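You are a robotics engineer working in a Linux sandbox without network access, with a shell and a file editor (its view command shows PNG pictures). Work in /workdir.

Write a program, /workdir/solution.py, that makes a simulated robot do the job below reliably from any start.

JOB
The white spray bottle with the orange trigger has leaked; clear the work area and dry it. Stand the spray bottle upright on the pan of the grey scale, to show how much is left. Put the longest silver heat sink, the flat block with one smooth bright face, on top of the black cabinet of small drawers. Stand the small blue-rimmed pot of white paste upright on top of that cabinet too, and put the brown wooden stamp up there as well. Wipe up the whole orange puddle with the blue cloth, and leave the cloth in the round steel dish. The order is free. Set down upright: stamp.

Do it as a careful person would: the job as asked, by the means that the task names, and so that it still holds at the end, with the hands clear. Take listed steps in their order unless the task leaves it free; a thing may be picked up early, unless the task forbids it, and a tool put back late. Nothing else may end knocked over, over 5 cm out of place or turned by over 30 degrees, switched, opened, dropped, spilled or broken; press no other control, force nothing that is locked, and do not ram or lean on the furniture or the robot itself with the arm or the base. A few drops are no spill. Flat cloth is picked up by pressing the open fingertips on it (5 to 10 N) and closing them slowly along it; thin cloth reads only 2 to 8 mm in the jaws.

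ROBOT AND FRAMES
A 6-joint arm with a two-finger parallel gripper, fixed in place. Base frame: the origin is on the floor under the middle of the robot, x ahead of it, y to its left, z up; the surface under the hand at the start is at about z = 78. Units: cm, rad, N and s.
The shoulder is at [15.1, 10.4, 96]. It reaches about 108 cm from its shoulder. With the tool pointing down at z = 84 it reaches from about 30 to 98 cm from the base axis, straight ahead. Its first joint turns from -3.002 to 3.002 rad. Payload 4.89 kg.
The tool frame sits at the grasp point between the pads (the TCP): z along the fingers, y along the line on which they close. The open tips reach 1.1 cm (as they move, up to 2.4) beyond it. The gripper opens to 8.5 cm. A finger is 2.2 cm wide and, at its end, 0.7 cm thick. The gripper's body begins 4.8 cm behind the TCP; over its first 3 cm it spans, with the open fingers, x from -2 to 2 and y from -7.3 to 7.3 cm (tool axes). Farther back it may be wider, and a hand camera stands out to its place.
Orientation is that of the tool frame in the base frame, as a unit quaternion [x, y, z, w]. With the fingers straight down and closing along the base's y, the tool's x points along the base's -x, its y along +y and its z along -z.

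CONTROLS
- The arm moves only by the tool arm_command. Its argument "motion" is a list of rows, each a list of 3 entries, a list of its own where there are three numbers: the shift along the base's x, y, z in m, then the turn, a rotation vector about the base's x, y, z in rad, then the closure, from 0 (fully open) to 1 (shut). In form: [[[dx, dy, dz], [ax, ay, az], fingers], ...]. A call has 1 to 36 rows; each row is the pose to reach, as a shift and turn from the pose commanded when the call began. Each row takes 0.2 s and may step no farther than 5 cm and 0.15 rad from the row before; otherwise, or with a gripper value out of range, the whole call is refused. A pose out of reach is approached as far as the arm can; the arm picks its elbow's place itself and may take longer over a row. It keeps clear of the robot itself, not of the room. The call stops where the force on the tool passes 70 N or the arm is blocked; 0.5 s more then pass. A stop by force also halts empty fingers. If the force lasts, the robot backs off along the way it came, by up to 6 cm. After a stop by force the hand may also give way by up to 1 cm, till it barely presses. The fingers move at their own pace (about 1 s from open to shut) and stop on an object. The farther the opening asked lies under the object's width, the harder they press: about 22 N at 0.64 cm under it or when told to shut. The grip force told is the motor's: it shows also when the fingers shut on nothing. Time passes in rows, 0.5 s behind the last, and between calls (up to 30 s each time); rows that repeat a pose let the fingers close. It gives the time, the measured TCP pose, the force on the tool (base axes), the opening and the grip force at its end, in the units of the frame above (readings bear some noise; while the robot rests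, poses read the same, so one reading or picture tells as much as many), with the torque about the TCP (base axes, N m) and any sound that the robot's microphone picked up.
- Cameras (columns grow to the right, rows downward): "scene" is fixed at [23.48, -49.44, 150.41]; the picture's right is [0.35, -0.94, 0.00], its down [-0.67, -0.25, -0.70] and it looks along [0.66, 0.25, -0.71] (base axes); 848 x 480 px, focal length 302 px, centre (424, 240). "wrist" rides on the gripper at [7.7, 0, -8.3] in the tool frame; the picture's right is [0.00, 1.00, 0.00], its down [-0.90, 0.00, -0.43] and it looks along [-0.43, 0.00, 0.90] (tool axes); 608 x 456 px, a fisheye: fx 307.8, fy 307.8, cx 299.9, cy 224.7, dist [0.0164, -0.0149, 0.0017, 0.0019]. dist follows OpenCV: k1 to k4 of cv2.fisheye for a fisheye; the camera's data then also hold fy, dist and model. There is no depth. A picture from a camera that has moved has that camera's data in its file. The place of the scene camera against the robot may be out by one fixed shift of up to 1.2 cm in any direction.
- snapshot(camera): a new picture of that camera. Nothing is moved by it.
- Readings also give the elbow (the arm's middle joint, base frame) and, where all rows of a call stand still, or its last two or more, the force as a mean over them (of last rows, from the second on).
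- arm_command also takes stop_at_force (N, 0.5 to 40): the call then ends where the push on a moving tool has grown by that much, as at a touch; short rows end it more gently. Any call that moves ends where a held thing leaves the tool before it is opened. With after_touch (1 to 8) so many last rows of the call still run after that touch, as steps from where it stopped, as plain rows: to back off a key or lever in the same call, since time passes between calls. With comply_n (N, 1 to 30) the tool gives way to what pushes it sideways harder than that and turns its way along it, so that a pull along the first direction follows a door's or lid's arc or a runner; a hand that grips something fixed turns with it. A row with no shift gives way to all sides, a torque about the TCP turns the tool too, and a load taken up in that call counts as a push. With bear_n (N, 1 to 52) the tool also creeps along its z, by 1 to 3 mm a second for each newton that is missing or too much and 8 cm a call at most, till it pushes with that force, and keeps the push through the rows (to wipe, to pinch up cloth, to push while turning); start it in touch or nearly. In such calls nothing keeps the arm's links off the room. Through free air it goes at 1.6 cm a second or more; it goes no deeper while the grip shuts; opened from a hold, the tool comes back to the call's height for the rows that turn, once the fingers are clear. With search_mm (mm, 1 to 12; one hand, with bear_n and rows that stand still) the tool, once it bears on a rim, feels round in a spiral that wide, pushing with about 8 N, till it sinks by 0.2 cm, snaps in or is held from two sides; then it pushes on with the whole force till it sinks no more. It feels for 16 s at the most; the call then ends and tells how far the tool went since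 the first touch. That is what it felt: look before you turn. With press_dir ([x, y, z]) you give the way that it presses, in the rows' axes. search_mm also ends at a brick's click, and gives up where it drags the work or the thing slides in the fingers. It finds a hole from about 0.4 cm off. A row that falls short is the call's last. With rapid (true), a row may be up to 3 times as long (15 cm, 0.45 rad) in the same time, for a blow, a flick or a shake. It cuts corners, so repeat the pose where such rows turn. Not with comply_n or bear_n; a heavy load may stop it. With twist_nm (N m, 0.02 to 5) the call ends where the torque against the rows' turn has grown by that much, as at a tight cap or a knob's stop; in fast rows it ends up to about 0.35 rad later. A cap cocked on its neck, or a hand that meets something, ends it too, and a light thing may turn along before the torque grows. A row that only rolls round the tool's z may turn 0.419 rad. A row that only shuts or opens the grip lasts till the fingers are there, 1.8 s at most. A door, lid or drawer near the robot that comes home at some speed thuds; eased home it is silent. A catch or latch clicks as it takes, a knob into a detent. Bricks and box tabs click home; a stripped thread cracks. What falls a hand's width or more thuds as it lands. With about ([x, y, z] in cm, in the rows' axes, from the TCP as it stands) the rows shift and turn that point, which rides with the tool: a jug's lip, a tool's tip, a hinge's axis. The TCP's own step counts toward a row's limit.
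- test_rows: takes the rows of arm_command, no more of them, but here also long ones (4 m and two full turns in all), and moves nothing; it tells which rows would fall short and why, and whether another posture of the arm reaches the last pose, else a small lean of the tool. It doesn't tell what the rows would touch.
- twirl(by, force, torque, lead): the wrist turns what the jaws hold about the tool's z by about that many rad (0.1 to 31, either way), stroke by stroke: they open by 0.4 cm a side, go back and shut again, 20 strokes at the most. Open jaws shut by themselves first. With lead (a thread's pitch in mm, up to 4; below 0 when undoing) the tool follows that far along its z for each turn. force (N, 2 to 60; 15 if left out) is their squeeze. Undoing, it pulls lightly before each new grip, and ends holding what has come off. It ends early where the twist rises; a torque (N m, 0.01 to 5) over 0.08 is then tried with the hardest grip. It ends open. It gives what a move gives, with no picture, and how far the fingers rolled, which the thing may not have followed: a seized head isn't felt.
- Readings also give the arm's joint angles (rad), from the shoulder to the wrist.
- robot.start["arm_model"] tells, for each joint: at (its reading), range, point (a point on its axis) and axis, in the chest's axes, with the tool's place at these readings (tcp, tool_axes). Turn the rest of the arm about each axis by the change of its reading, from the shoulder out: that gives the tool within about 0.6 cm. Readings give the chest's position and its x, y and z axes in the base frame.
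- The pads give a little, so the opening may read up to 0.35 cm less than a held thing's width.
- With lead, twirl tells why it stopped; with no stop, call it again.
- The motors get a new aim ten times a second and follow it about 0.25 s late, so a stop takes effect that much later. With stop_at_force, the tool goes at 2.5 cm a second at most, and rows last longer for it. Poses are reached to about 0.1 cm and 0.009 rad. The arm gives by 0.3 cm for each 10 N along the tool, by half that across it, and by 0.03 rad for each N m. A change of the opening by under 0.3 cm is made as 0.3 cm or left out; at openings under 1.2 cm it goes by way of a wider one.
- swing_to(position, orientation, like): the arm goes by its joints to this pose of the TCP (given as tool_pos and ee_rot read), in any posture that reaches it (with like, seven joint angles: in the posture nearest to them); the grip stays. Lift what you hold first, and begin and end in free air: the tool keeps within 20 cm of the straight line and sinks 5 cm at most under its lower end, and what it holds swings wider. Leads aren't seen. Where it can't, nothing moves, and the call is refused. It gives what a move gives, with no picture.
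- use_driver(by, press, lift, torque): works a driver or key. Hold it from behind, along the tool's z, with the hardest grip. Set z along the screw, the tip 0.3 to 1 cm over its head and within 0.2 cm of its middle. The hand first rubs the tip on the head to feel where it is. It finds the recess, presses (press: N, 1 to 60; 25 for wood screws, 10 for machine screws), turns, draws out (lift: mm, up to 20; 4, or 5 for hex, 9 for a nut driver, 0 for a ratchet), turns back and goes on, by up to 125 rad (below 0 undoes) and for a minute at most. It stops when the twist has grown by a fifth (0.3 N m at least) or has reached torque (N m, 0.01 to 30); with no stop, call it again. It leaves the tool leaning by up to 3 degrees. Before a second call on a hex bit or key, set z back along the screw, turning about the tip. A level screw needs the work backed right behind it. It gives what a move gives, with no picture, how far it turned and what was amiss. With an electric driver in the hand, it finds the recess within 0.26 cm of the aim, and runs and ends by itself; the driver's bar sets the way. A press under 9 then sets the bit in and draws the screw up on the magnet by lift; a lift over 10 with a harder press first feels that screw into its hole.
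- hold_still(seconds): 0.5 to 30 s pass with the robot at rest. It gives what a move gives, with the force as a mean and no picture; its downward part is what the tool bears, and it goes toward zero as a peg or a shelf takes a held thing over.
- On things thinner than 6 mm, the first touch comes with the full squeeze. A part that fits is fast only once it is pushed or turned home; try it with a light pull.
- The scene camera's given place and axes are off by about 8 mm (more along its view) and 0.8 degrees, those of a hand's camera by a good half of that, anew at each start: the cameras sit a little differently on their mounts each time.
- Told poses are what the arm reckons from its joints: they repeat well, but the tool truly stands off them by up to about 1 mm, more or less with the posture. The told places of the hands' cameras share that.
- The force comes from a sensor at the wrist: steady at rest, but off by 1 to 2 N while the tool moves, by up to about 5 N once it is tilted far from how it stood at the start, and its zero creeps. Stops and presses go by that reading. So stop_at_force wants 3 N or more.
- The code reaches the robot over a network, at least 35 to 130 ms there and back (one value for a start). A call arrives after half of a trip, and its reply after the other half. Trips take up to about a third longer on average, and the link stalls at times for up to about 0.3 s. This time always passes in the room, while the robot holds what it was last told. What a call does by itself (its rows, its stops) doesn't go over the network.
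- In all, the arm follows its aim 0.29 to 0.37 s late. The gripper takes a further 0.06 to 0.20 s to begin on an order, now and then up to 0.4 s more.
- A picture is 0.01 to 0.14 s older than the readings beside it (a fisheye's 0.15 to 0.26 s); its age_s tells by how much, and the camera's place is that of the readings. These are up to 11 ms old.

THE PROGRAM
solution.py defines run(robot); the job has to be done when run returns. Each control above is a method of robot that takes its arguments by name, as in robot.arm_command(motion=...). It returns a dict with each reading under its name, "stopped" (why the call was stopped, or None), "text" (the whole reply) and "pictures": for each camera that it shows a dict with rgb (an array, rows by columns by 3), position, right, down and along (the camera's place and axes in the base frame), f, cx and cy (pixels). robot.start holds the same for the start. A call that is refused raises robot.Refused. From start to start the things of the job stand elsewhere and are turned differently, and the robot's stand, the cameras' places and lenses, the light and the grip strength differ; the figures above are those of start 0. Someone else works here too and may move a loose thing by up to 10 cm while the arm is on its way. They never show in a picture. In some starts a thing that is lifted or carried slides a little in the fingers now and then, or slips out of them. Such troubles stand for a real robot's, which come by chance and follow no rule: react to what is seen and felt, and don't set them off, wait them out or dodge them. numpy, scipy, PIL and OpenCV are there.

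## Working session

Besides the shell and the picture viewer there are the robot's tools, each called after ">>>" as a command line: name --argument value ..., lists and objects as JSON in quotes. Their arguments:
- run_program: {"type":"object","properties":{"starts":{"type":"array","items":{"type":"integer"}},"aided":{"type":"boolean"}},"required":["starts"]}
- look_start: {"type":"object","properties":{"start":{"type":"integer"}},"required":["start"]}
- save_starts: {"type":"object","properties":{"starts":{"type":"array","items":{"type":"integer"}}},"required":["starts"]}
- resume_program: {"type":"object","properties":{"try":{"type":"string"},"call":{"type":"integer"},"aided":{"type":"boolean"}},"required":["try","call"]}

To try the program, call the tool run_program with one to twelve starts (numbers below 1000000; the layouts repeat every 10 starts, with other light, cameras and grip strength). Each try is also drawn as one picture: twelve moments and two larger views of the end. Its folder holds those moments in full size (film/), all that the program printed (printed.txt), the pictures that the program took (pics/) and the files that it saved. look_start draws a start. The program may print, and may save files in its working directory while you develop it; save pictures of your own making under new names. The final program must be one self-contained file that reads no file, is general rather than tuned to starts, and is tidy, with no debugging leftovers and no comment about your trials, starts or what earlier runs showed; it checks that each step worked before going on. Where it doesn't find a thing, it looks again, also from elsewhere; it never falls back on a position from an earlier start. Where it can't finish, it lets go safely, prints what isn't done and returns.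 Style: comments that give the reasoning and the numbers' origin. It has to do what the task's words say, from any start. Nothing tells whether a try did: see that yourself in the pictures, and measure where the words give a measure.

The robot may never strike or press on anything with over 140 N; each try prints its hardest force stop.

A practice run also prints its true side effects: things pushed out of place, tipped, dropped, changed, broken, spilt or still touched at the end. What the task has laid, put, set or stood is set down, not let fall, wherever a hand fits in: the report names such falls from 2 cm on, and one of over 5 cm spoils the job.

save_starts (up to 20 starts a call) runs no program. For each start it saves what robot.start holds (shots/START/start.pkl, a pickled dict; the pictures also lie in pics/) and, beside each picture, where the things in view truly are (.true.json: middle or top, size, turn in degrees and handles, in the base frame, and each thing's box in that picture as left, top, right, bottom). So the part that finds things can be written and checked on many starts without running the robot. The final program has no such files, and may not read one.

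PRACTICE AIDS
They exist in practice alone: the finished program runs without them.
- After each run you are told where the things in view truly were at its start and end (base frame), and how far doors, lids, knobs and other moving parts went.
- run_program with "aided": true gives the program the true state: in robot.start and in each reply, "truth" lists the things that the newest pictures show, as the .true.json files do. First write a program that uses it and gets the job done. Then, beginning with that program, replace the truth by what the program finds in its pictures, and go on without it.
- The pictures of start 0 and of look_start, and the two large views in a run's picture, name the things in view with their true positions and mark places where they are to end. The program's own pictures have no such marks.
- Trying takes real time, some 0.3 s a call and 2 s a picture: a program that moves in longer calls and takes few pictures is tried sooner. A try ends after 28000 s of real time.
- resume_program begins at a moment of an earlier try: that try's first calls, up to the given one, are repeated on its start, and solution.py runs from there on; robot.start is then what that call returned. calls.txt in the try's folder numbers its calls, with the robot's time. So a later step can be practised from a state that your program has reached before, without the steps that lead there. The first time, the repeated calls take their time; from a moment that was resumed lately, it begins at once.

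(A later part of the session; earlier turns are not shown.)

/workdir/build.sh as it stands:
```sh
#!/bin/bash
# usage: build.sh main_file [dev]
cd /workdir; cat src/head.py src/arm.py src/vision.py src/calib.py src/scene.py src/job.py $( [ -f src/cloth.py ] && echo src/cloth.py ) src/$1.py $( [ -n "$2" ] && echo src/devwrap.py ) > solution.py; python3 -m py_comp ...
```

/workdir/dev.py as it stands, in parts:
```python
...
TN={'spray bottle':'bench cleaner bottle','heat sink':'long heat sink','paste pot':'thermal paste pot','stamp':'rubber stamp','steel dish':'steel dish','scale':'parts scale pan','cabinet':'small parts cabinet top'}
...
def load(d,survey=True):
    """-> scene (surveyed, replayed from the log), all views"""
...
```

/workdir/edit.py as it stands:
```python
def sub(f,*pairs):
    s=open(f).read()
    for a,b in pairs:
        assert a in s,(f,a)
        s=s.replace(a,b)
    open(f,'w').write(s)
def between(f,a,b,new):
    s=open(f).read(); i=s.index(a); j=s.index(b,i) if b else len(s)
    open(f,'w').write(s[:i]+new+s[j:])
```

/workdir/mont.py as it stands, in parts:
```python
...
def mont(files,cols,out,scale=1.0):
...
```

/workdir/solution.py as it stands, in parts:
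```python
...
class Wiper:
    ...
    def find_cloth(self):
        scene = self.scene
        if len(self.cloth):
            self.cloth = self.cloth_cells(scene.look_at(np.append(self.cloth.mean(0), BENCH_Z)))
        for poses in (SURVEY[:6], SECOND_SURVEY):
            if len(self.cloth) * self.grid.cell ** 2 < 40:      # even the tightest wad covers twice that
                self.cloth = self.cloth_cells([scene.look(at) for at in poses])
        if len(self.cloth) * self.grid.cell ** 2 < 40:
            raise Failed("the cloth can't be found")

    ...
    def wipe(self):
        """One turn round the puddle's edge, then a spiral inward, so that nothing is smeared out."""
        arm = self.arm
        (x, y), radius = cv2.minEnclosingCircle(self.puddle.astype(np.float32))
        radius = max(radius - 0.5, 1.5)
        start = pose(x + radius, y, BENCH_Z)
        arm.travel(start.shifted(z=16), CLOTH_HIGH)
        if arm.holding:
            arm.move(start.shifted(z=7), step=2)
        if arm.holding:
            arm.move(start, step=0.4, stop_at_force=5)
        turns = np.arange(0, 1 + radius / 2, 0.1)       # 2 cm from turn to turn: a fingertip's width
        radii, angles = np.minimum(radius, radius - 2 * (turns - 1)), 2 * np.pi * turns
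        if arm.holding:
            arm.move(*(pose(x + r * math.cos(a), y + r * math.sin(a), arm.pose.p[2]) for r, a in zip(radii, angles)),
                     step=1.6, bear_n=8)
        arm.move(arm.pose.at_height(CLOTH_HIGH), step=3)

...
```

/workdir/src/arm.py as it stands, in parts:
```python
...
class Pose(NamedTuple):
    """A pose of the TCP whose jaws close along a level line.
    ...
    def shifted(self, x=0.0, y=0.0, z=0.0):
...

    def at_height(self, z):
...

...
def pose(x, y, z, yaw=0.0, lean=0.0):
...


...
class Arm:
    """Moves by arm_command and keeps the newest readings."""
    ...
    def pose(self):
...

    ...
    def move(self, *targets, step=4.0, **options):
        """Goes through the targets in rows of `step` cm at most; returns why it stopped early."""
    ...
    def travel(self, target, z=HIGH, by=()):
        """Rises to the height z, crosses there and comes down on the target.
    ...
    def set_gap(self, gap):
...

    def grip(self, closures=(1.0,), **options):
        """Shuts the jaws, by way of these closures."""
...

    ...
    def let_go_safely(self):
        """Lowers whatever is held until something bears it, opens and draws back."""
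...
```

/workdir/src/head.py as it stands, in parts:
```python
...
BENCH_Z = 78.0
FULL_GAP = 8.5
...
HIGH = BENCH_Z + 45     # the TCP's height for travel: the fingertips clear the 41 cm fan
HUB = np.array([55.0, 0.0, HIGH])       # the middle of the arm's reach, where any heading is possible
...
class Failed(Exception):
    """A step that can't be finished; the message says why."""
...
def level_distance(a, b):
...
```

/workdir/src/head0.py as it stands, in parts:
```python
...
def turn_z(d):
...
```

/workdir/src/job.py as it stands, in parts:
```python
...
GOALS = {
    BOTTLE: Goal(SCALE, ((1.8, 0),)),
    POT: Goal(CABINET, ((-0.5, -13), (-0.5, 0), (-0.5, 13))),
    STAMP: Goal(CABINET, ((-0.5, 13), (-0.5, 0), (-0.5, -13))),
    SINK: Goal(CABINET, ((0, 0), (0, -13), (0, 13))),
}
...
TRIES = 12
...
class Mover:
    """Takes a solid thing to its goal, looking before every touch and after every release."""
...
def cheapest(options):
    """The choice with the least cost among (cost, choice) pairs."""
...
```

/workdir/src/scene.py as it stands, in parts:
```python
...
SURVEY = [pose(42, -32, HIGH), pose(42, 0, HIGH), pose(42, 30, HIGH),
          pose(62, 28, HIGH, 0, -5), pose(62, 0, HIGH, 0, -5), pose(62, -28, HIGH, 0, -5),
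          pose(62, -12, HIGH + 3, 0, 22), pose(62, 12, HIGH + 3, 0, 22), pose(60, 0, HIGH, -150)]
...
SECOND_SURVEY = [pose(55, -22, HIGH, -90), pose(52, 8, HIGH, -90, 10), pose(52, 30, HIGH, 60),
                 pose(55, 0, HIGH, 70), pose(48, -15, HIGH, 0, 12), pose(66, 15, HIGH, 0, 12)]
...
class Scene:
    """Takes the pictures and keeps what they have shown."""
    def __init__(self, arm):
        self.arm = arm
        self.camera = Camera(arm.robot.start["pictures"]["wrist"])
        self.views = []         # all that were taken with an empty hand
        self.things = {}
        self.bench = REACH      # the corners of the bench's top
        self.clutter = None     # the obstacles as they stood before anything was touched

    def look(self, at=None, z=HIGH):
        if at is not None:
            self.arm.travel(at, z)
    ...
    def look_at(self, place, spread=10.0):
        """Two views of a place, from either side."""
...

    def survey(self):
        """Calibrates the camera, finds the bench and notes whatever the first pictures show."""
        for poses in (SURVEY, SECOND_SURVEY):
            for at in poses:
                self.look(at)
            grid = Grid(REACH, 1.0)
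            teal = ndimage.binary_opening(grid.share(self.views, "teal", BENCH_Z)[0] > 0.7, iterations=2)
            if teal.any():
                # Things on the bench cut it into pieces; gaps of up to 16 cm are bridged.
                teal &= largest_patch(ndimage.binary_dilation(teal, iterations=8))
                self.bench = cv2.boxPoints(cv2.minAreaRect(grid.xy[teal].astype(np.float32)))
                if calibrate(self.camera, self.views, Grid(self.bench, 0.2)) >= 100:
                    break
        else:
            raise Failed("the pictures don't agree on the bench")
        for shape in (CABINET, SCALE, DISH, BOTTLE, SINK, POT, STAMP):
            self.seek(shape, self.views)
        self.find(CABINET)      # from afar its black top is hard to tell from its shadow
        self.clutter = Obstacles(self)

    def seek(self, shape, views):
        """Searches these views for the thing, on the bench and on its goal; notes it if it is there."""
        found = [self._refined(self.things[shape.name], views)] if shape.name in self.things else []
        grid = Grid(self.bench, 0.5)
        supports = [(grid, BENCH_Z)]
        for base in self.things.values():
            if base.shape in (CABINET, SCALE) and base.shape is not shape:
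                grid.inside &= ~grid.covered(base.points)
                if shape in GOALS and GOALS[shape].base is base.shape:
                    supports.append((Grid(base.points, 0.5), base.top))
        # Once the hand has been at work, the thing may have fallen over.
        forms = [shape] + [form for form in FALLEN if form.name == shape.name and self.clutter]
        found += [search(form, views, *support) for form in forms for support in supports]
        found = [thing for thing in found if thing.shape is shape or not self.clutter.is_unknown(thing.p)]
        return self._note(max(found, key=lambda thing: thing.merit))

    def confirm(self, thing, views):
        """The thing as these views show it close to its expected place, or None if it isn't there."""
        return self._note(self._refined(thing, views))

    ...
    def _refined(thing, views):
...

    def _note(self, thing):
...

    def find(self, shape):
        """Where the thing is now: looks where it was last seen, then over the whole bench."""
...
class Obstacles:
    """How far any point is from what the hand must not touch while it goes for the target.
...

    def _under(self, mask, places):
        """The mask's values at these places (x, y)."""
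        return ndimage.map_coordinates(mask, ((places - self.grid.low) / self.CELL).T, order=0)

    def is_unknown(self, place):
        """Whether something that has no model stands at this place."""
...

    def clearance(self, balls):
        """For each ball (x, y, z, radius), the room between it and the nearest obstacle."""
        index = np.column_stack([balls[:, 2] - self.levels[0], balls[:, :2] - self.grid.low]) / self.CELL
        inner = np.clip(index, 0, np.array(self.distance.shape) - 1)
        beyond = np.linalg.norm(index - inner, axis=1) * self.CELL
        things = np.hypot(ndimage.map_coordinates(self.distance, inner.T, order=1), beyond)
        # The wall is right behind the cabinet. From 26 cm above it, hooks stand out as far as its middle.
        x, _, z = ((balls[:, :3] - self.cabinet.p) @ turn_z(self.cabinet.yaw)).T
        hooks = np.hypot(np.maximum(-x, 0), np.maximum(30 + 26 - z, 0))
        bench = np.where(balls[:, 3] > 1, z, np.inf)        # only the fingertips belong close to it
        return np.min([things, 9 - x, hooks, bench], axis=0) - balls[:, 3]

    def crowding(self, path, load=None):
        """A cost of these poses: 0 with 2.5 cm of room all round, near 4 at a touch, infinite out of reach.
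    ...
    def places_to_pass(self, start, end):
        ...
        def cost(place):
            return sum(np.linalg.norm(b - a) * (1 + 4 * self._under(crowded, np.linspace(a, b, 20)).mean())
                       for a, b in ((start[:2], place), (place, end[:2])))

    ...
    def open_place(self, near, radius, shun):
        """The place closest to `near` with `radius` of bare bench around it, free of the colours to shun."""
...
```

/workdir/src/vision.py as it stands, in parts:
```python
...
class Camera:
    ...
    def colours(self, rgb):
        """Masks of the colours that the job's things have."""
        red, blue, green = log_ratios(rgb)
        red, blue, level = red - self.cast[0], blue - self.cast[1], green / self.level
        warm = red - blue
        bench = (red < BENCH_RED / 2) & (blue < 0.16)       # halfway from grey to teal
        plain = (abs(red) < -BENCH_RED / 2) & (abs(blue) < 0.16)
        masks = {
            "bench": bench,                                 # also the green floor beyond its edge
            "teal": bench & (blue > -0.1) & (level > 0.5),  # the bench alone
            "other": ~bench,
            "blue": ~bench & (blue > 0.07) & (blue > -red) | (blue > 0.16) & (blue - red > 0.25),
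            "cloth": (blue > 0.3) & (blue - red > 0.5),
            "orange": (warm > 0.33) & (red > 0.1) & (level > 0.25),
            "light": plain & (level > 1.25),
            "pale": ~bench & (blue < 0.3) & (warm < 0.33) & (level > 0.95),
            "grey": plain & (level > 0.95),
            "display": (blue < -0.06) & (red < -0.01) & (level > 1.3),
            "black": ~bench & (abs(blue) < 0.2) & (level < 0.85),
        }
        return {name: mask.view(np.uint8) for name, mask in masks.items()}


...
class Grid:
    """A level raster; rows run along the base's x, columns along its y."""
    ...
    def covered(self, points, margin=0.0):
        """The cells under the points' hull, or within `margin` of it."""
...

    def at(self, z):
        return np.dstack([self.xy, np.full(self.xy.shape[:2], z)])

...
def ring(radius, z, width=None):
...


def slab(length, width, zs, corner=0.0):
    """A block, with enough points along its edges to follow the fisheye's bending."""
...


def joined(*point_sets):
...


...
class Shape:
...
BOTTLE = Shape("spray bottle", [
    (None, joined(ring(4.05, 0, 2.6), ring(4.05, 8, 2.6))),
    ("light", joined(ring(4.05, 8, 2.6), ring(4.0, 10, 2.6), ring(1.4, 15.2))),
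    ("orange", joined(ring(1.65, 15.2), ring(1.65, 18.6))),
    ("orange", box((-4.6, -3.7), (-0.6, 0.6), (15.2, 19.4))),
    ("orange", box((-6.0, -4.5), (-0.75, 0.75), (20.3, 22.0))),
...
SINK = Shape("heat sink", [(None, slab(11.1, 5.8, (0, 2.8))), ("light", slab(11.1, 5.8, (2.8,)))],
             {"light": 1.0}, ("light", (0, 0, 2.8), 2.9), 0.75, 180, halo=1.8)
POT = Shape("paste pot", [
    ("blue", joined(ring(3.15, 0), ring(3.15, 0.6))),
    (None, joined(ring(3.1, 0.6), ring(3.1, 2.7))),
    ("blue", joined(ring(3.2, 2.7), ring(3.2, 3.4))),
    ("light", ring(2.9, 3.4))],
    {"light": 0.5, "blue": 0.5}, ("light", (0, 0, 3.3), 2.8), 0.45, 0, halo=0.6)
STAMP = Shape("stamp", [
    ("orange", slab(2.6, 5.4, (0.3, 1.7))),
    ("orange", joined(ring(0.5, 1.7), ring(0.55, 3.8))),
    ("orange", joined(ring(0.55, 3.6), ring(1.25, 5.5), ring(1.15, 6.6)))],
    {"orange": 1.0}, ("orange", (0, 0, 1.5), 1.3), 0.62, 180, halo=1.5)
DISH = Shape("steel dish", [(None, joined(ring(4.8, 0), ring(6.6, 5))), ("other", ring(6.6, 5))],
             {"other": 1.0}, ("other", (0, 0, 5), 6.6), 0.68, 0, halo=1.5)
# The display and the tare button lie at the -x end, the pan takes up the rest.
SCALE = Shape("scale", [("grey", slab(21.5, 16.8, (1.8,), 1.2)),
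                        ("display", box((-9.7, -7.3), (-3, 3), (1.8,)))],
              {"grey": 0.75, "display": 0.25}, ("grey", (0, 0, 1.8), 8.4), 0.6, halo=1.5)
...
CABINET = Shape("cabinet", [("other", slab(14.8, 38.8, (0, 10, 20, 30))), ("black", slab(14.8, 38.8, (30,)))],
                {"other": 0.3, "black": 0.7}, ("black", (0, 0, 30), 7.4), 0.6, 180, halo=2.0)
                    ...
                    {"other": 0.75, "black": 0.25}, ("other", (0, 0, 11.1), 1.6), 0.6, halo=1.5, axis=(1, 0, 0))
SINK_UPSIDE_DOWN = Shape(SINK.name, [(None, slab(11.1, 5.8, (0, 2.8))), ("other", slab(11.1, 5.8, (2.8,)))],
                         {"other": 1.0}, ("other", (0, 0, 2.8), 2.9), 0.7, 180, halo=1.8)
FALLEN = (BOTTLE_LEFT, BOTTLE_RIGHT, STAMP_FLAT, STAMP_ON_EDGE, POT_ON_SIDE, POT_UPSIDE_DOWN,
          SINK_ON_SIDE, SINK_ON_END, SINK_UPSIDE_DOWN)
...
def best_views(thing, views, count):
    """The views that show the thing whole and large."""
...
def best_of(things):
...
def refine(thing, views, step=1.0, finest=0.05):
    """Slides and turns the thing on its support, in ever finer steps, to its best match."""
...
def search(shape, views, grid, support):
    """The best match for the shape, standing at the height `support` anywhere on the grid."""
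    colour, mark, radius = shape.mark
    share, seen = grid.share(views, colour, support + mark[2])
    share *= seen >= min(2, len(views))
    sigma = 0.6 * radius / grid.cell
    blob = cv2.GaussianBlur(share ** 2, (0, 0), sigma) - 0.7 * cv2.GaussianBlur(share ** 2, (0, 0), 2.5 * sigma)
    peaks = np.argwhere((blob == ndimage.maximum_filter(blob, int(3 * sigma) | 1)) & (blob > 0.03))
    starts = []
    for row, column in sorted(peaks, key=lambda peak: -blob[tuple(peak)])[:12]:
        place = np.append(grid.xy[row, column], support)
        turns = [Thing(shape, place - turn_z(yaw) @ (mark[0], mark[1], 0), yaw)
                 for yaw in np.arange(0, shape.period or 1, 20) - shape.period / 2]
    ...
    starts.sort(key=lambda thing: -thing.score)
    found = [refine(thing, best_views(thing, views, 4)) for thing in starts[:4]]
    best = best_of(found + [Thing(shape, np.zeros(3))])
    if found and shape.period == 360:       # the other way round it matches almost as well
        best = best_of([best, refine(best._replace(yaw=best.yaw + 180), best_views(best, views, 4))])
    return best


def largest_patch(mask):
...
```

```bash
cd /workdir && cat > t10.py <<'E'
from dev import *
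ims=[]
sc,V=load('013_start12',False)
for k,v in enumerate(V):
    if 'look_past' in v.tag or 'stow' in v.tag: print(k,v.tag,v.reading['tool_pos']); ims.append(v.rgb[...,::-1])
for s in (3,4,6,8,10,13):
    try:
        L=pickle.load(open(f'runs/014_start{s}/log.pkl','rb'))
        print(s,open(f'runs/014_start{s}/log.txt').readline())
    except Exception as e: print(e)
mont(ims[:9],3,'v/a.png',.7)
E
python3 t10.py; grep -h VARIANT runs/014*/log.txt; ls runs/014*/log.txt
```

```text
28 look_past<dry [48.18, 17.99, 107.98]
29 look_past<dry [48.17, -13.96, 108.02]
30 look_past<dry [48.08, 18.12, 107.95]
31 look_past<dry [48.08, -13.98, 108.05]
32 look_past<stow [37.93, -22.62, 107.93]
33 look_at<stow [22.7, -48.65, 122.93]
34 look_at<stow [22.63, -28.74, 123.06]
3 VARIANT 5

4 VARIANT 6

6 VARIANT 2

8 VARIANT 4

10 VARIANT 1

13 VARIANT 7

VARIANT 0
VARIANT 3
VARIANT 1
VARIANT 7
VARIANT 5
VARIANT 6
VARIANT 2
VARIANT 4
runs/014_start0/log.txt
runs/014_start1/log.txt
runs/014_start10/log.txt
runs/014_start13/log.txt
runs/014_start3/log.txt
runs/014_start4/log.txt
runs/014_start6/log.txt
runs/014_start8/log.txt
```

View /workdir/v/a.png

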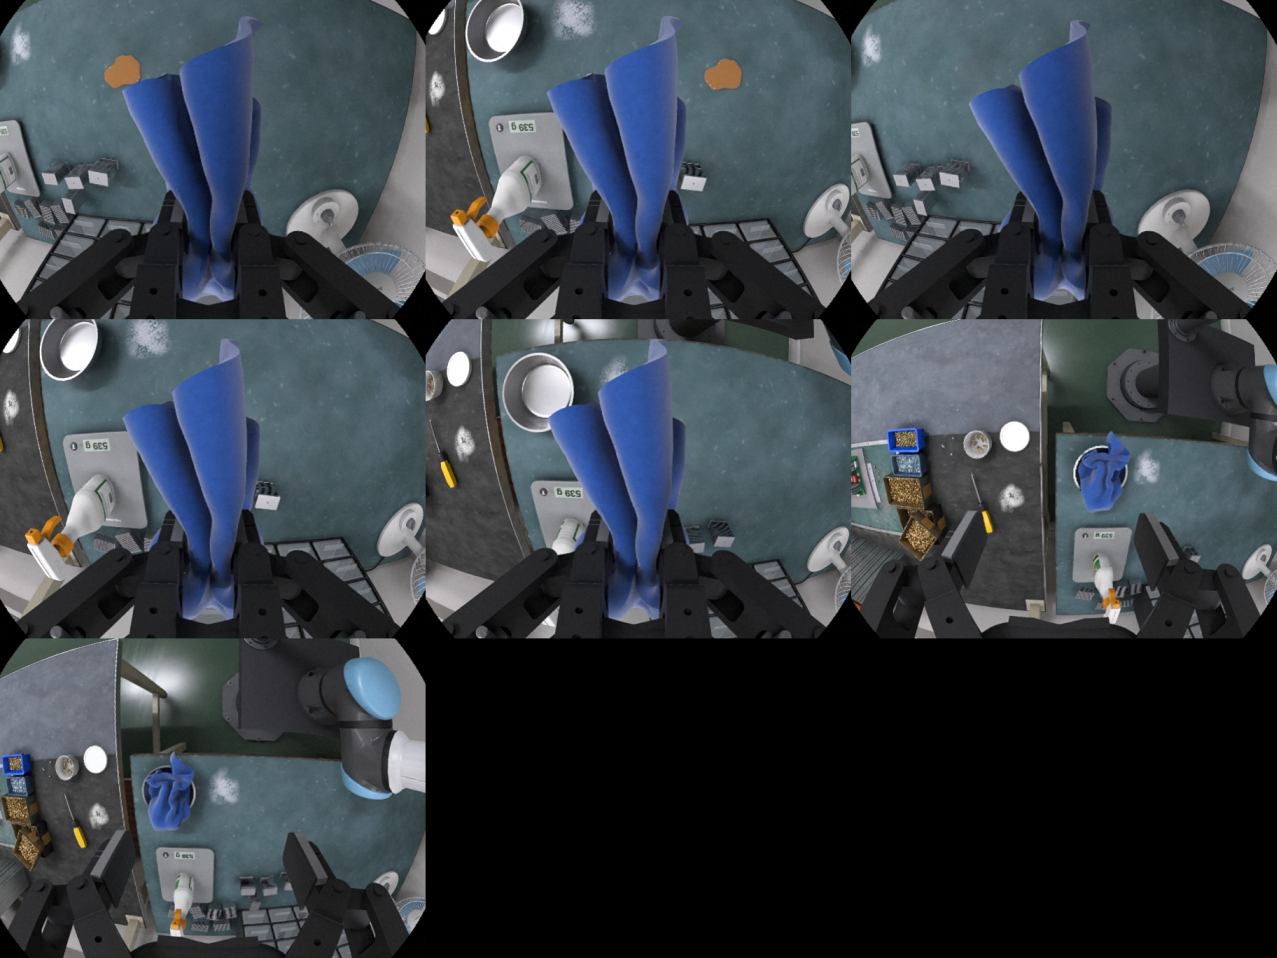

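```bash
cd /workdir && cat > src/cloth.py <<'E'
# --------------------------------------------------------------------------------------
# The cloth and the puddle
# --------------------------------------------------------------------------------------
CLOTH_HIGH = BENCH_Z + 32       # held by its middle, the 32 cm cloth hangs 23 cm at most
WAD_SPREAD = 13.0               # cloth that lies within this radius hangs short enough for the dish
# Balls round the held wad, in the tool's axes: its corners hang under the camera, its fold sticks out opposite.
WAD = np.array([(6, 0, 9, 5), (-6, 0, 4, 4)], float)
# The corners touch down first and stay, as the hand draws on and sinks; then it doubles back over them.
FOLD = ((-9, 0, 26), (-9, 0, 20), (-1, 0, 10), (8, 0, 7), (8, 0, 11), (2, 0, 11), (-2, 0, 7))
# The corners go into the dish first, then the hand comes over its middle.
STOW = ((8, 0, 24), (8, 0, 13), (4, 0, 10), (-1, 0, 8))
WIPES = 5


class Wiper:
    """Folds the cloth into a wad, wipes up the puddle with it and leaves it in the dish.

    Spread out, or merely hanging from its middle, the cloth is too large for the 13 cm dish.
    """
    task = "the puddle wiped up and the cloth in the dish"

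    def __init__(self, scene):
        self.scene, self.arm = scene, scene.arm
        # Cloth can hang over the bench's edge, so it is sought 6 cm beyond.
        self.grid = Grid(joined(*(scene.bench + shift[:2] for shift in ring(6, 0))), 0.25)
        self.wipes = 0
        self.stowings = 0

    def run(self):
        """Returns whether anything had to be done."""
        arm, scene = self.arm, self.scene
        views = [scene.look(at) for at in SURVEY[:6]]
        # Where the bottle stood there may be more of the puddle than the first pictures showed.
        scene.puddle = joined(scene.puddle, scene.wet_places(views))
        if DISH.name not in scene.things:
            scene.find(DISH)
        last = None
        for attempt in range(TRIES + 1):
            cloth, views = self.find_cloth(views)
            wet = len(scene.puddle) and self.wipes < WIPES
            if not wet and self.in_dish(views):
                break
            if attempt == TRIES:
                raise Failed(f"{TRIES} attempts didn't get the cloth into the dish")
            spread = np.percentile(np.linalg.norm(cloth - cloth.mean(0), axis=1), 99)
            P('  cloth', cloth.mean(0).round(1), 'area', len(cloth) / 16, 'spread', round(spread, 1), 'wet', len(scene.puddle) / 16, last)
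            try:
                self.pinch(cloth)
                if last == "stowed" or last != "folded" and spread > WAD_SPREAD:
                    place, last = self.fold(), "folded"
                else:
                    self.dry()
                    place, last = self.stow(), "stowed"
            except Lost:
                arm.set_gap(FULL_GAP)
                place, last = arm.pose.at_height(BENCH_Z).p, None
            views = scene.look_at(place)
        if len(scene.puddle) or not self.wipes:
            raise Failed("orange is left on the bench" if self.wipes else "the puddle can't be found")
        return attempt > 0

    def cloth_places(self, views, z):
        """The places (x, y) at the height z that the cloth covers from all sides."""
        share, seen = self.grid.share(views, "cloth", z)
        blue = ndimage.binary_opening((share > 0.6) & (seen >= 2), iterations=2)
        return self.grid.xy[ndimage.binary_fill_holes(largest_patch(blue))]

    def find_cloth(self, views):
        """The cloth's places, and the views that show it: these, or else new ones of the whole bench."""
        for poses in ((), SURVEY[:6], SECOND_SURVEY):
            views = [self.scene.look(at) for at in poses] or views
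            cloth = self.cloth_places(views, BENCH_Z + 2)
            if len(cloth) * self.grid.cell ** 2 > 50:       # even the tightest wad covers twice that
                return cloth, views
        raise Failed("the cloth can't be found")

    def in_dish(self, views):
        """Whether the dish's rim is seen round the cloth, with no more than a corner sticking out."""
        dish = self.scene.things[DISH.name]
        rim = dish._replace(shape=RIM)
        rim = refine(rim, best_views(rim, views, 4), 0.6)
        cloth = self.cloth_places(views, BENCH_Z + 5)
        outside = (np.linalg.norm(cloth - rim.p[:2], axis=1) > 7.5).sum() * self.grid.cell ** 2
        P('  in_dish rim', rim.score, (rim.p - dish.p).round(1), 'area', len(cloth) / 16, 'outside', outside, [(np.linalg.norm(cloth - rim.p[:2], axis=1) > r).sum() / 16 for r in (6.6, 8.5, 10, 12)])
        if rim.merit > 0:
            self.scene.things[DISH.name] = dish._replace(p=rim.p)
        # A corner covers about 25 square cm. Each further stowing risks a slip, so it is given more leeway.
        return rim.merit > 0 and outside < min(20 + 15 * self.stowings, 80)

    def pinch(self, cloth):
        """Presses the open fingertips on the cloth's middle, shuts them slowly along it and lifts it."""
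        arm, dish = self.arm, self.scene.things[DISH.name]
        middle = cloth.mean(0)
        if level_distance(middle, dish.p) < 5:
            at, gap = Pose(dish.p), 6.0         # the dish's floor is 9.6 cm wide
        else:
            obstacles = Obstacles(self.scene)
            places = [middle] + [place for place in cloth[::len(cloth) // 40] if level_distance(place, middle) < 9]
            poses = [pose(*place, BENCH_Z, yaw) for place in places for yaw in (0, 45, -45, -90)]
            at, gap = cheapest((obstacles.crowding([at.shifted(z=z) for z in (2.5, 8, 16)]) + abs(at.yaw) / 100
                                + level_distance(at.p, middle) / 5, at) for at in poses), FULL_GAP
        arm.set_gap(gap)
        arm.travel(at.shifted(z=12), CLOTH_HIGH)
        if not (arm.move(at.shifted(z=6), step=1, stop_at_force=6) or arm.move(at, step=0.4, stop_at_force=6)):
            raise Failed("the bench isn't felt under the cloth")
        arm.grip([arm.closure] * 3 + np.linspace(arm.closure, 1, 11)[1:].tolist() + [1.0] * 3, bear_n=8)
        arm.move(at.at_height(CLOTH_HIGH), step=3)
        if not arm.holding:
            raise Lost

    def fold(self):
        """Lays the hanging cloth down on open bench, gathered and doubled; returns the place."""
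        arm = self.arm
        lane = Obstacles(self.scene).open_place(arm.pose.p, 15, shun=("orange",))
        path = [Pose(lane + offset) for offset in FOLD]
        arm.travel(path[0], CLOTH_HIGH)
        arm.move(*path[1:], step=2.5)
        arm.set_gap(FULL_GAP)
        return lane

    def poses_beside(self, place):
        """Poses 18 cm to either side of a place, from where the held cloth doesn't hide it; the freest first."""
        obstacles = Obstacles(self.scene)
        poses = [pose(place[0] + 6, place[1] + side, CLOTH_HIGH) for side in (18, -18)]
        costs = [obstacles.crowding([at], WAD) + level_distance(at.p, HUB) / 100 for at in poses]
        return [poses[k] for k in np.argsort(costs) if costs[k] < max(1.5, min(costs) + 0.1)]

    def dry(self):
        """Wipes, and looks from the sides, until no more of the puddle shows."""
        scene = self.scene
        while len(scene.puddle) and self.wipes < WIPES:
            middle, radius = cv2.minEnclosingCircle(scene.puddle.astype(np.float32))
            self.wipe(middle, max(radius - 0.5, 1.5))
            self.wipes += 1
            scene.puddle = scene.wet_places([scene.look(at, CLOTH_HIGH) for at in self.poses_beside(middle)])
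            P('  wet', len(scene.puddle) / 16, scene.puddle.mean(0) if len(scene.puddle) else '')

    def wipe(self, middle, radius):
        """One turn round the puddle's edge, then a spiral inward, so that nothing is smeared out."""
        arm = self.arm
        start = pose(middle[0] + radius, middle[1], BENCH_Z)
        arm.travel(start.shifted(z=16), CLOTH_HIGH)
        arm.move(start.shifted(z=8), step=2)
        arm.move(start, step=0.4, stop_at_force=5)
        turns = np.arange(0, 1 + radius / 2, 0.1)       # 2 cm from turn to turn: a fingertip's width
        radii, angles = np.minimum(radius, radius - 2 * (turns - 1)), 2 * np.pi * turns
        arm.move(*(pose(middle[0] + r * math.cos(a), middle[1] + r * math.sin(a), arm.pose.p[2])
                   for r, a in zip(radii, angles)), step=1.6, bear_n=8)
        arm.move(arm.pose.at_height(CLOTH_HIGH), step=3)

    def stow(self):
        """Lowers the wad into the dish, lets go and presses it down; returns the place."""
        arm, scene = self.arm, self.scene
        dish = scene.things[DISH.name]
        for at in self.poses_beside(dish.p) + [pose(dish.p[0] + 14, dish.p[1] + 28, HIGH), Pose(HUB, -45)]:
            views = [scene.look(at, CLOTH_HIGH)]
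            seen = scene.confirm(dish, views) or scene.seek(DISH, views)
            if seen:
                break
        else:
            del scene.things[DISH.name]
            raise Failed("the dish can't be found")
        obstacles = Obstacles(scene, seen)
        paths = [[Pose(seen.p + turn_z(yaw) @ offset, yaw) for offset in STOW] for yaw in range(-90, 91, 30)]
        path = cheapest((obstacles.crowding(path, WAD[1:]) + abs(path[0].yaw) / 200, path) for path in paths)
        arm.travel(path[0], CLOTH_HIGH)
        arm.move(*path[1:], step=2)
        arm.move(path[-1].at_height(BENCH_Z + 3.5), step=0.5, stop_at_force=10)
        arm.set_gap(6.0)
        above = path[-1]._replace(p=seen.p + (0, 0, 14))
        arm.move(arm.pose.at_height(above.p[2]), above, step=2)
        arm.set_gap(3.0)
        arm.move(above.at_height(BENCH_Z + 3), step=0.5, stop_at_force=15)
        arm.move(above, step=2)
        arm.set_gap(FULL_GAP)
        self.stowings += 1
        return seen.p


E
cat > src/main.py <<'E'
# --------------------------------------------------------------------------------------
# The job
# --------------------------------------------------------------------------------------
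ROUNDS = 3


def run(robot):
    arm = Arm(robot)
    scene = Scene(arm)
    try:
        scene.survey()
    except (Failed, robot.Refused) as error:
        print(f"Nothing is done: {error}")
        return
    # The solid things go first, which clears the bench for the cloth.
    jobs = [Mover(scene, shape) for shape in GOALS] + [Wiper(scene)]
    # Each job looks before it acts, so a round in which none has to act is the final check.
    for _ in range(ROUNDS):
        acted, undone = False, []
        for job in jobs:
            try:
                acted |= job.run()
            except (Failed, robot.Refused) as error:
                undone.append(f"Not done: {job.task} ({error})")
                P('  FAILED', undone[-1])
                arm.let_go_safely()
        if not acted and not undone:
            break
    print("\n".join(undone) or "The job is done.")
E
cat > e3.py <<'E'
from edit import *
sub('src/vision.py',
 ('''            "black": ~bench & (abs(blue) < 0.2) & (level < 0.85),
''','''            "black": ~bench & (abs(blue) < 0.2) & (level < 0.85),
            "steel": ~bench & (blue < 0.16),
'''),
 ('''# The display and the tare''','''RIM = Shape(DISH.name, [(None, joined(ring(4.8, 0), ring(6.6, 5))), ("steel", ring(6.6, 5)), (None, ring(5.8, 5))],
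            {"steel": 1.0}, DISH.mark, 0.25, 0, halo=1.5)     # what shows of the dish with the cloth in it
# The display and the tare'''))
sub('src/scene.py',
 ('''        self.clutter = None     # the obstacles as they stood before anything was touched
''','''        self.clutter = None     # the obstacles as they stood before anything was touched
        self.puddle = np.zeros((0, 2))      # the places (x, y) that are wet
        self.spill = None                   # the puddle's middle, as it was first seen
'''),
 ('''        self.find(CABINET)      # from afar''','''        self.puddle = self.wet_places(self.views)
        self.find(CABINET)      # from afar'''),
 ('''    def seek(self, shape, views):''','''    def wet_places(self, views):
        """The places (x, y) round the spill where these views agree that the bench is orange."""
        grid = Grid(self.bench, 0.25)
        share, seen = grid.share(views, "orange", BENCH_Z)
        wet = ndimage.binary_opening((share > 0.6) & (seen >= 1))
        for thing in self.things.values():      # the stamp and the trigger have that colour, too
            wet &= ~grid.covered(thing.points, 1.5)
        if self.spill is None:
            patch = largest_patch(wet)
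            if patch.sum() * grid.cell ** 2 < 5:        # a few drops are no spill
                return np.zeros((0, 2))
            self.spill = grid.xy[patch].mean(0)
        return grid.xy[wet & (np.linalg.norm(grid.xy - self.spill, axis=2) < 10)]

    def seek(self, shape, views):'''),
 ('''        for base in self.things.values():
            if base.shape in (CABINET, SCALE) and base.shape is not shape:
                grid.inside &= ~grid.covered(base.points)
                if shape in GOALS and GOALS[shape].base is base.shape:
                    supports.append((Grid(base.points, 0.5), base.top))
''','''        for other in self.things.values():
            if other.shape.name != shape.name:
                grid.inside &= ~grid.covered(other.points)
                if shape in GOALS and GOALS[shape].base is other.shape:
                    supports.append((Grid(other.points, 0.5), other.top))
        if shape is STAMP and len(self.puddle):
            grid.inside &= ~grid.covered(self.puddle, 3.0)
'''))
E
python3 e3.py && ./build.sh main dev && cat > t9.py <<'E'
from dev import *
P=print
NM={v:k for k,v in globals().items() if isinstance(v,Shape)}
def fake(d):
    sc,V=load(d,False); it=iter(V[:9])
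    def look(*a,**k):
        v=next(it); sc.views.append(v); return v
    sc.look=look; f=sc.find; sc.find=lambda s:None; sc.survey(); return sc,V
if __name__=='__main__':
  for s in (0,6):
    sc,V=fake(f'015_start{s}'); W=V[-12:]; ims=[]
    print('puddle',len(sc.puddle)/16,sc.spill)
    for k,sh in enumerate((BOTTLE,SINK,POT,STAMP)):
        t0=time.time(); out=[]; c=W[0].T[TN[sh.name]]['centre']
        g=Grid(sc.bench,.5)
        for n,o in sc.things.items():
            if n!=sh.name: g.inside&=~g.covered(o.points)
        if sh is STAMP: g.inside&=~g.covered(sc.puddle,3)
        for f in [sh]+[f for f in FALLEN if f.name==sh.name]:
            t=search(f,W[3*k:3*k+2],g,78); t2=refine(t,[W[3*k+2]],.6)
            out.append(f"{NM[f]} {t.score:.2f}/{t2.score:.2f} d{level_distance(t.p,c):.1f} at{t.p[:2].round()} y{t.yaw:.0f}"+('U' if sc.clutter.is_unknown(t.p) else ''))
        print(s,' | '.join(out),round(time.time()-t0,1))
        sc.things[sh.name]=sc.things[sh.name]._replace(p=np.array([*c[:2],78])); sc.seek(sh,W[3*k:3*k+2]); t=sc.things[sh.name]; print('   ->',NM[t.shape],t.p,t.yaw,t.score, W[0].T[TN[sh.name]])
E
python3 t9.py
```

```text
1416 solution.py
puddle 32.8125 [51.99  6.93]
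0 BOTTLE 0.43/0.62 d6.2 at[ 58. -23.] y-67 | BOTTLE_LEFT 0.49/0.49 d1.0 at[ 58. -16.] y-60 | BOTTLE_RIGHT 0.71/0.71 d0.8 at[ 58. -16.] y-31 0.8
   -> BOTTLE_RIGHT [ 57.58 -15.81  78.  ] -30.860164914125676 0.7147271204737596 {'name': 'bench cleaner bottle', 'centre': [57.0, -16.4, 80.8], 'size': [9.9, 5.2, 22.5], 'yaw': 58.0, 'tilt': 89, 'foot_top_z': [77.8, 83.8]}
0 SINK 0.74/0.00 d50.0 at[ 40. -33.] y-7 | SINK_ON_SIDE 0.78/0.87 d0.1 at[54. 15.] y-74 | SINK_ON_END 0.42/0.32 d26.6 at[67. -8.] y82 | SINK_UPSIDE_DOWN 0.76/0.43 d30.9 at[73. -9.] y-95 0.8
   -> SINK_ON_SIDE [53.75 14.98 78.  ] -73.74374945327305 0.7778608833754477 {'name': 'long heat sink', 'centre': [53.7, 14.9, 80.9], 'size': [11.1, 5.8, 2.8], 'yaw': -74.0, 'tilt': 90, 'foot_top_z': [78.0, 83.8]}
0 POT 0.48/0.00 d49.8 at[31. 55.] y0 | POT_ON_SIDE 0.61/0.86 d0.2 at[69. 22.] y-112 | POT_UPSIDE_DOWN 0.54/0.61 d9.8 at[60. 27.] y0 0.4
   -> POT_ON_SIDE [68.53 21.91 78.  ] -111.85909458122705 0.6114453076764843 {'name': 'thermal paste pot', 'centre': [68.7, 22.0, 81.2], 'size': [6.4, 6.4, 3.4], 'yaw': -20.0, 'tilt': 90, 'foot_top_z': [76.7, 85.7]}
0 STAMP 0.62/0.00 d62.5 at[ 63. -23.] y142 | STAMP_FLAT 0.91/0.93 d0.5 at[69. 40.] y181 | STAMP_ON_EDGE 0.72/0.64 d0.3 at[69. 40.] y183 0.2
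   -> STAMP_FLAT [69.27 39.53 78.  ] -179.062170504003 0.9085336161845017 {'name': 'rubber stamp', 'centre': [68.8, 39.5, 79.3], 'size': [5.4, 2.6, 6.6], 'yaw': -90.0, 'tilt': 91, 'foot_top_z': [77.9, 80.6]}
puddle 32.3125 [52.04  1.94]
6 BOTTLE 0.41/0.67 d12.8 at[ 63. -29.] y164 | BOTTLE_LEFT 0.74/0.71 d1.2 at[ 56. -18.] y-27 | BOTTLE_RIGHT 0.52/0.57 d1.0 at[ 56. -18.] y-29 0.9
   -> BOTTLE_LEFT [ 56.3  -18.35  78.  ] -27.430639151770208 0.7358078438468696 {'name': 'bench cleaner bottle', 'centre': [57.1, -17.5, 80.2], 'size': [9.9, 5.2, 22.5], 'yaw': -118.0, 'tilt': 95, 'foot_top_z': [76.6, 83.9]}
6 SINK 0.99/0.99 d0.0 at[61. -4.] y-85 | SINK_ON_SIDE 0.64/0.43 d10.6 at[72. -7.] y-80 | SINK_ON_END 0.47/0.47 d17.2 at[58. 13.] y-78 | SINK_UPSIDE_DOWN 0.98/0.99 d0.2 at[61. -4.] y-85 0.8
   -> SINK [61.28 -4.3  78.  ] -85.42511300570229 0.9892800923559794 {'name': 'long heat sink', 'centre': [61.3, -4.3, 79.4], 'size': [11.1, 5.8, 2.8], 'yaw': -86.0, 'tilt': 0, 'foot_top_z': [78.0, 80.8]}
6 POT 0.17/0.00 d58.7 at[ 41. -40.] y0 | POT_ON_SIDE 0.45/0.00 d42.1 at[33. 47.] y165 | POT_UPSIDE_DOWN 0.74/0.77 d0.1 at[60. 15.] y0 0.4
   -> POT_UPSIDE_DOWN [60.03 15.17 78.  ] 0.0 0.739788016124993 {'name': 'thermal paste pot', 'centre': [60.1, 15.2, 79.7], 'size': [6.4, 6.4, 3.4], 'yaw': 78.0, 'tilt': 180, 'foot_top_z': [78.0, 81.4]}
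6 STAMP 0.53/0.48 d0.9 at[74. 29.] y1 | STAMP_FLAT 0.62/0.74 d0.6 at[74. 28.] y-98 | STAMP_ON_EDGE 0.80/0.86 d0.4 at[73. 28.] y269 0.4
   -> STAMP_ON_EDGE [73.41 28.17 78.  ] -91.47104021760185 0.80219021948402 {'name': 'rubber stamp', 'centre': [73.5, 27.8, 80.1], 'size': [5.4, 2.6, 6.6], 'yaw': 90.0, 'tilt': 106, 'foot_top_z': [76.6, 83.7]}
```

```bash
cd /workdir && cat > e3.py <<'E'
from edit import *
between('src/scene.py','    def seek(self, shape, views):','    def confirm(','''    def seek(self, shape, views):
        """Searches these views for the thing, on the bench and on its goal; notes it if it is there."""
        grid = Grid(self.bench, 0.5)
        supports = [(grid, BENCH_Z)]
        for other in self.things.values():
            if other.shape.name != shape.name:
                grid.inside &= ~grid.covered(other.points)
                if shape in GOALS and GOALS[shape].base is other.shape:
                    supports.append((Grid(other.points, 0.5), other.top))
        if shape is STAMP and len(self.puddle):
            grid.inside &= ~grid.covered(self.puddle, 3.0)
        found = [search(shape, views, *support) for support in supports]
        if self.clutter:        # once the hand has been at work, the thing may have fallen over
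            fallen_over = (search(form, views, *support) for form in FALLEN if form.name == shape.name
                           for support in supports)
            found += [thing for thing in fallen_over if not self.clutter.is_unknown(thing)]
        last = self.things.get(shape.name)
        if not last:
            return self._note(best_of(found))
        # Of two good matches the one nearer to its last place is the likelier.
        found.append(self._refined(last, views))
        return self._note(max(found, key=lambda thing: (
            thing.merit >= 0, thing.merit - level_distance(thing.p, last.p) / 100)))

''')
between('src/scene.py','    def _under(self','    def clearance(','''    def is_unknown(self, thing):
        """Whether the thing's place is taken by something that has no model."""
        under = self.grid.covered(thing.points)
        return (under & self.unknown).sum() > 0.25 * under.sum()

''')
sub('src/scene.py',('self._under(crowded, np.linspace(a, b, 20)).mean()','self.grid.read(crowded, np.linspace(a, b, 20)).mean()'))
sub('src/vision.py',('''    def at(self, z):''','''    def read(self, mask, places):
        """The mask's values at these places (x, y); False off the raster."""
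        return ndimage.map_coordinates(mask, ((np.atleast_2d(places) - self.low) / self.cell).T, order=0)

    def at(self, z):'''),
('''    found = [refine(thing, best_views(thing, views, 4)) for thing in starts[:4]]
''','''    found = [refine(thing, best_views(thing, views, 4)) for thing in starts[:4]]
    found = [thing for thing in found if grid.read(grid.inside, thing.p[:2])[0]]
'''))
E
python3 e3.py && ./build.sh main dev && python3 t9.py | cut -c1-260
```

```text
1424 solution.py
puddle 32.8125 [51.99  6.93]Traceback (most recent call last):
  File "/workdir/t9.py", line 21, in <module>
    out.append(f"{NM[f]} {t.score:.2f}/{t2.score:.2f} d{level_distance(t.p,c):.1f} at{t.p[:2].round()} y{t.yaw:.0f}"+('U' if sc.clutter.is_unknown(t.p) else ''))
                                                                                                                             ~~~~~~~~~~~~~~~~~~~~~^^^^^
  File "<string>", line 916, in is_unknown
AttributeError: 'numpy.ndarray' object has no attribute 'points'
```

```bash
cd /workdir && sed -i 's/is_unknown(t.p)/is_unknown(t)/' t9.py && python3 t9.py | cut -c1-230
```

```text
puddle 32.8125 [51.99  6.93]
0 BOTTLE 0.43/0.62 d6.2 at[ 58. -23.] y-67 | BOTTLE_LEFT 0.49/0.49 d1.0 at[ 58. -16.] y-60 | BOTTLE_RIGHT 0.71/0.71 d0.8 at[ 58. -16.] y-31 0.9
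   -> BOTTLE_RIGHT [ 57.58 -15.81  78.  ] -30.860164914125676 0.7147271204737596 {'name': 'bench cleaner bottle', 'centre': [57.0, -16.4, 80.8], 'size': [9.9, 5.2, 22.5], 'yaw': 58.0, 'tilt': 89, 'foot_top_z': [77.8, 83.8]}
0 SINK 0.70/0.52 d42.8 at[83. 46.] y-13U | SINK_ON_SIDE 0.78/0.87 d0.1 at[54. 15.] y-74 | SINK_ON_END 0.42/0.32 d26.6 at[67. -8.] y82 | SINK_UPSIDE_DOWN 0.76/0.43 d30.9 at[73. -9.] y-95U 0.9
   -> SINK_ON_SIDE [53.75 14.98 78.  ] -73.74374945327305 0.7778608833754477 {'name': 'long heat sink', 'centre': [53.7, 14.9, 80.9], 'size': [11.1, 5.8, 2.8], 'yaw': -74.0, 'tilt': 90, 'foot_top_z': [78.0, 83.8]}
0 POT 0.43/0.41 d0.8 at[69. 23.] y0 | POT_ON_SIDE 0.61/0.86 d0.2 at[69. 22.] y-112 | POT_UPSIDE_DOWN 0.54/0.61 d9.8 at[60. 27.] y0 0.4
   -> POT_ON_SIDE [68.53 21.91 78.  ] -111.85909458122705 0.6114453076764843 {'name': 'thermal paste pot', 'centre': [68.7, 22.0, 81.2], 'size': [6.4, 6.4, 3.4], 'yaw': -20.0, 'tilt': 90, 'foot_top_z': [76.7, 85.7]}
0 STAMP 0.60/0.64 d0.8 at[69. 39.] y77 | STAMP_FLAT 0.91/0.93 d0.5 at[69. 40.] y181 | STAMP_ON_EDGE 0.72/0.64 d0.3 at[69. 40.] y183 0.2
   -> STAMP_FLAT [69.27 39.53 78.  ] -179.062170504003 0.9085336161845017 {'name': 'rubber stamp', 'centre': [68.8, 39.5, 79.3], 'size': [5.4, 2.6, 6.6], 'yaw': -90.0, 'tilt': 91, 'foot_top_z': [77.9, 80.6]}
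puddle 32.3125 [52.04  1.94]
6 BOTTLE 0.41/0.67 d12.8 at[ 63. -29.] y164 | BOTTLE_LEFT 0.74/0.71 d1.2 at[ 56. -18.] y-27 | BOTTLE_RIGHT 0.52/0.57 d1.0 at[ 56. -18.] y-29 1.0
   -> BOTTLE_LEFT [ 56.3  -18.35  78.  ] -27.430639151770208 0.7358078438468696 {'name': 'bench cleaner bottle', 'centre': [57.1, -17.5, 80.2], 'size': [9.9, 5.2, 22.5], 'yaw': -118.0, 'tilt': 95, 'foot_top_z': [76.6, 83.9]}
6 SINK 0.99/0.99 d0.0 at[61. -4.] y-85 | SINK_ON_SIDE 0.64/0.43 d10.6 at[72. -7.] y-80U | SINK_ON_END 0.47/0.47 d17.2 at[58. 13.] y-78 | SINK_UPSIDE_DOWN 0.98/0.99 d0.2 at[61. -4.] y-85 0.8
   -> SINK [61.28 -4.3  78.  ] -85.42511300570229 0.9892800923559794 {'name': 'long heat sink', 'centre': [61.3, -4.3, 79.4], 'size': [11.1, 5.8, 2.8], 'yaw': -86.0, 'tilt': 0, 'foot_top_z': [78.0, 80.8]}
6 POT 0.17/0.23 d33.4 at[79. 43.] y0U | POT_ON_SIDE 0.24/0.24 d1.7 at[59. 15.] y189 | POT_UPSIDE_DOWN 0.74/0.77 d0.1 at[60. 15.] y0 0.5
   -> POT_UPSIDE_DOWN [60.03 15.17 78.  ] 0.0 0.739788016124993 {'name': 'thermal paste pot', 'centre': [60.1, 15.2, 79.7], 'size': [6.4, 6.4, 3.4], 'yaw': 78.0, 'tilt': 180, 'foot_top_z': [78.0, 81.4]}
6 STAMP 0.53/0.48 d0.9 at[74. 29.] y1 | STAMP_FLAT 0.62/0.74 d0.6 at[74. 28.] y-98 | STAMP_ON_EDGE 0.80/0.86 d0.4 at[73. 28.] y269 0.4
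   -> STAMP_ON_EDGE [73.41 28.17 78.  ] -91.47104021760185 0.80219021948402 {'name': 'rubber stamp', 'centre': [73.5, 27.8, 80.1], 'size': [5.4, 2.6, 6.6], 'yaw': 90.0, 'tilt': 106, 'foot_top_z': [76.6, 83.7]}
```

```bash
cd /workdir && cat > e3.py <<'E'
from edit import *
sub('src/scene.py',('''        if self.clutter:        # once the hand has been at work, the thing may have fallen over
            fallen_over = (search(form, views, *support) for form in FALLEN if form.name == shape.name
                           for support in supports)
            found += [thing for thing in fallen_over if not self.clutter.is_unknown(thing)]
        last = self.things.get(shape.name)
        if not last:
            return self._note(best_of(found))
        # Of two good matches the one nearer to its last place is the likelier.
        found.append(self._refined(last, views))
        return self._note(max(found, key=lambda thing: (
            thing.merit >= 0, thing.merit - level_distance(thing.p, last.p) / 100)))
''','''        if self.clutter:
            # Once the hand has been at work, the thing may have fallen over. The fan's foot and the
            # small parts can look like it, so where they stand only a very good match counts.
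            found += [search(form, views, *support) for form in FALLEN if form.name == shape.name
                      for support in supports]
            found = [thing for thing in found if thing.merit > 0.5 or not self.clutter.is_unknown(thing)]
        last = self.things.get(shape.name)
        if last:
            found.append(self._refined(last, views))
        found = [thing for thing in found if thing.merit >= 0]
        # Of two good matches, the one nearer to the last place is the likelier.
        return self._note(max(found, key=lambda thing: thing.merit - level_distance(thing.p, (last or thing).p) / 100)
                          ) if found else None
'''))
sub('src/vision.py',('''            "steel":''','''            "dull": ~bench & (abs(blue) < 0.2) & (level < 1.25),
            "steel":'''),
('''("other", slab(11.1, 5.8, (2.8,)))],
                         {"other": 1.0}, ("other", (0, 0, 2.8), 2.9)''','''("dull", slab(11.1, 5.8, (2.8,)))],
                         {"dull": 1.0}, ("dull", (0, 0, 2.8), 2.9)'''))
E
python3 e3.py && ./build.sh main dev && python3 t9.py | grep -v '^[06] [BPS][OT]'| cut -c1-230
```

```text
1427 solution.py
puddle 32.8125 [51.99  6.93]
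   -> BOTTLE_RIGHT [ 57.58 -15.81  78.  ] -30.860164914125676 0.7147271204737596 {'name': 'bench cleaner bottle', 'centre': [57.0, -16.4, 80.8], 'size': [9.9, 5.2, 22.5], 'yaw': 58.0, 'tilt': 89, 'foot_top_z': [77.8, 83.8]}
0 SINK 0.70/0.52 d42.8 at[83. 46.] y-13U | SINK_ON_SIDE 0.78/0.87 d0.1 at[54. 15.] y-74 | SINK_ON_END 0.42/0.32 d26.6 at[67. -8.] y82 | SINK_UPSIDE_DOWN 0.00/0.00 d55.7 at[0. 0.] y0 0.8
   -> SINK_ON_SIDE [53.75 14.98 78.  ] -73.74374945327305 0.7778608833754477 {'name': 'long heat sink', 'centre': [53.7, 14.9, 80.9], 'size': [11.1, 5.8, 2.8], 'yaw': -74.0, 'tilt': 90, 'foot_top_z': [78.0, 83.8]}
   -> POT_ON_SIDE [68.53 21.91 78.  ] -111.85909458122705 0.6114453076764843 {'name': 'thermal paste pot', 'centre': [68.7, 22.0, 81.2], 'size': [6.4, 6.4, 3.4], 'yaw': -20.0, 'tilt': 90, 'foot_top_z': [76.7, 85.7]}
   -> STAMP_FLAT [69.27 39.53 78.  ] -179.062170504003 0.9085336161845017 {'name': 'rubber stamp', 'centre': [68.8, 39.5, 79.3], 'size': [5.4, 2.6, 6.6], 'yaw': -90.0, 'tilt': 91, 'foot_top_z': [77.9, 80.6]}
puddle 32.3125 [52.04  1.94]
   -> BOTTLE_LEFT [ 56.3  -18.35  78.  ] -27.430639151770208 0.7358078438468696 {'name': 'bench cleaner bottle', 'centre': [57.1, -17.5, 80.2], 'size': [9.9, 5.2, 22.5], 'yaw': -118.0, 'tilt': 95, 'foot_top_z': [76.6, 83.9]}
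6 SINK 0.99/0.99 d0.0 at[61. -4.] y-85 | SINK_ON_SIDE 0.64/0.43 d10.6 at[72. -7.] y-80U | SINK_ON_END 0.47/0.47 d17.2 at[58. 13.] y-78 | SINK_UPSIDE_DOWN 0.60/0.00 d75.5 at[89. 66.] y8 0.8
   -> SINK [61.28 -4.3  78.  ] -85.42511300570229 0.9892800923559794 {'name': 'long heat sink', 'centre': [61.3, -4.3, 79.4], 'size': [11.1, 5.8, 2.8], 'yaw': -86.0, 'tilt': 0, 'foot_top_z': [78.0, 80.8]}
   -> POT_UPSIDE_DOWN [60.03 15.17 78.  ] 0.0 0.739788016124993 {'name': 'thermal paste pot', 'centre': [60.1, 15.2, 79.7], 'size': [6.4, 6.4, 3.4], 'yaw': 78.0, 'tilt': 180, 'foot_top_z': [78.0, 81.4]}
   -> STAMP_ON_EDGE [73.41 28.17 78.  ] -91.47104021760185 0.80219021948402 {'name': 'rubber stamp', 'centre': [73.5, 27.8, 80.1], 'size': [5.4, 2.6, 6.6], 'yaw': 90.0, 'tilt': 106, 'foot_top_z': [76.6, 83.7]}
```

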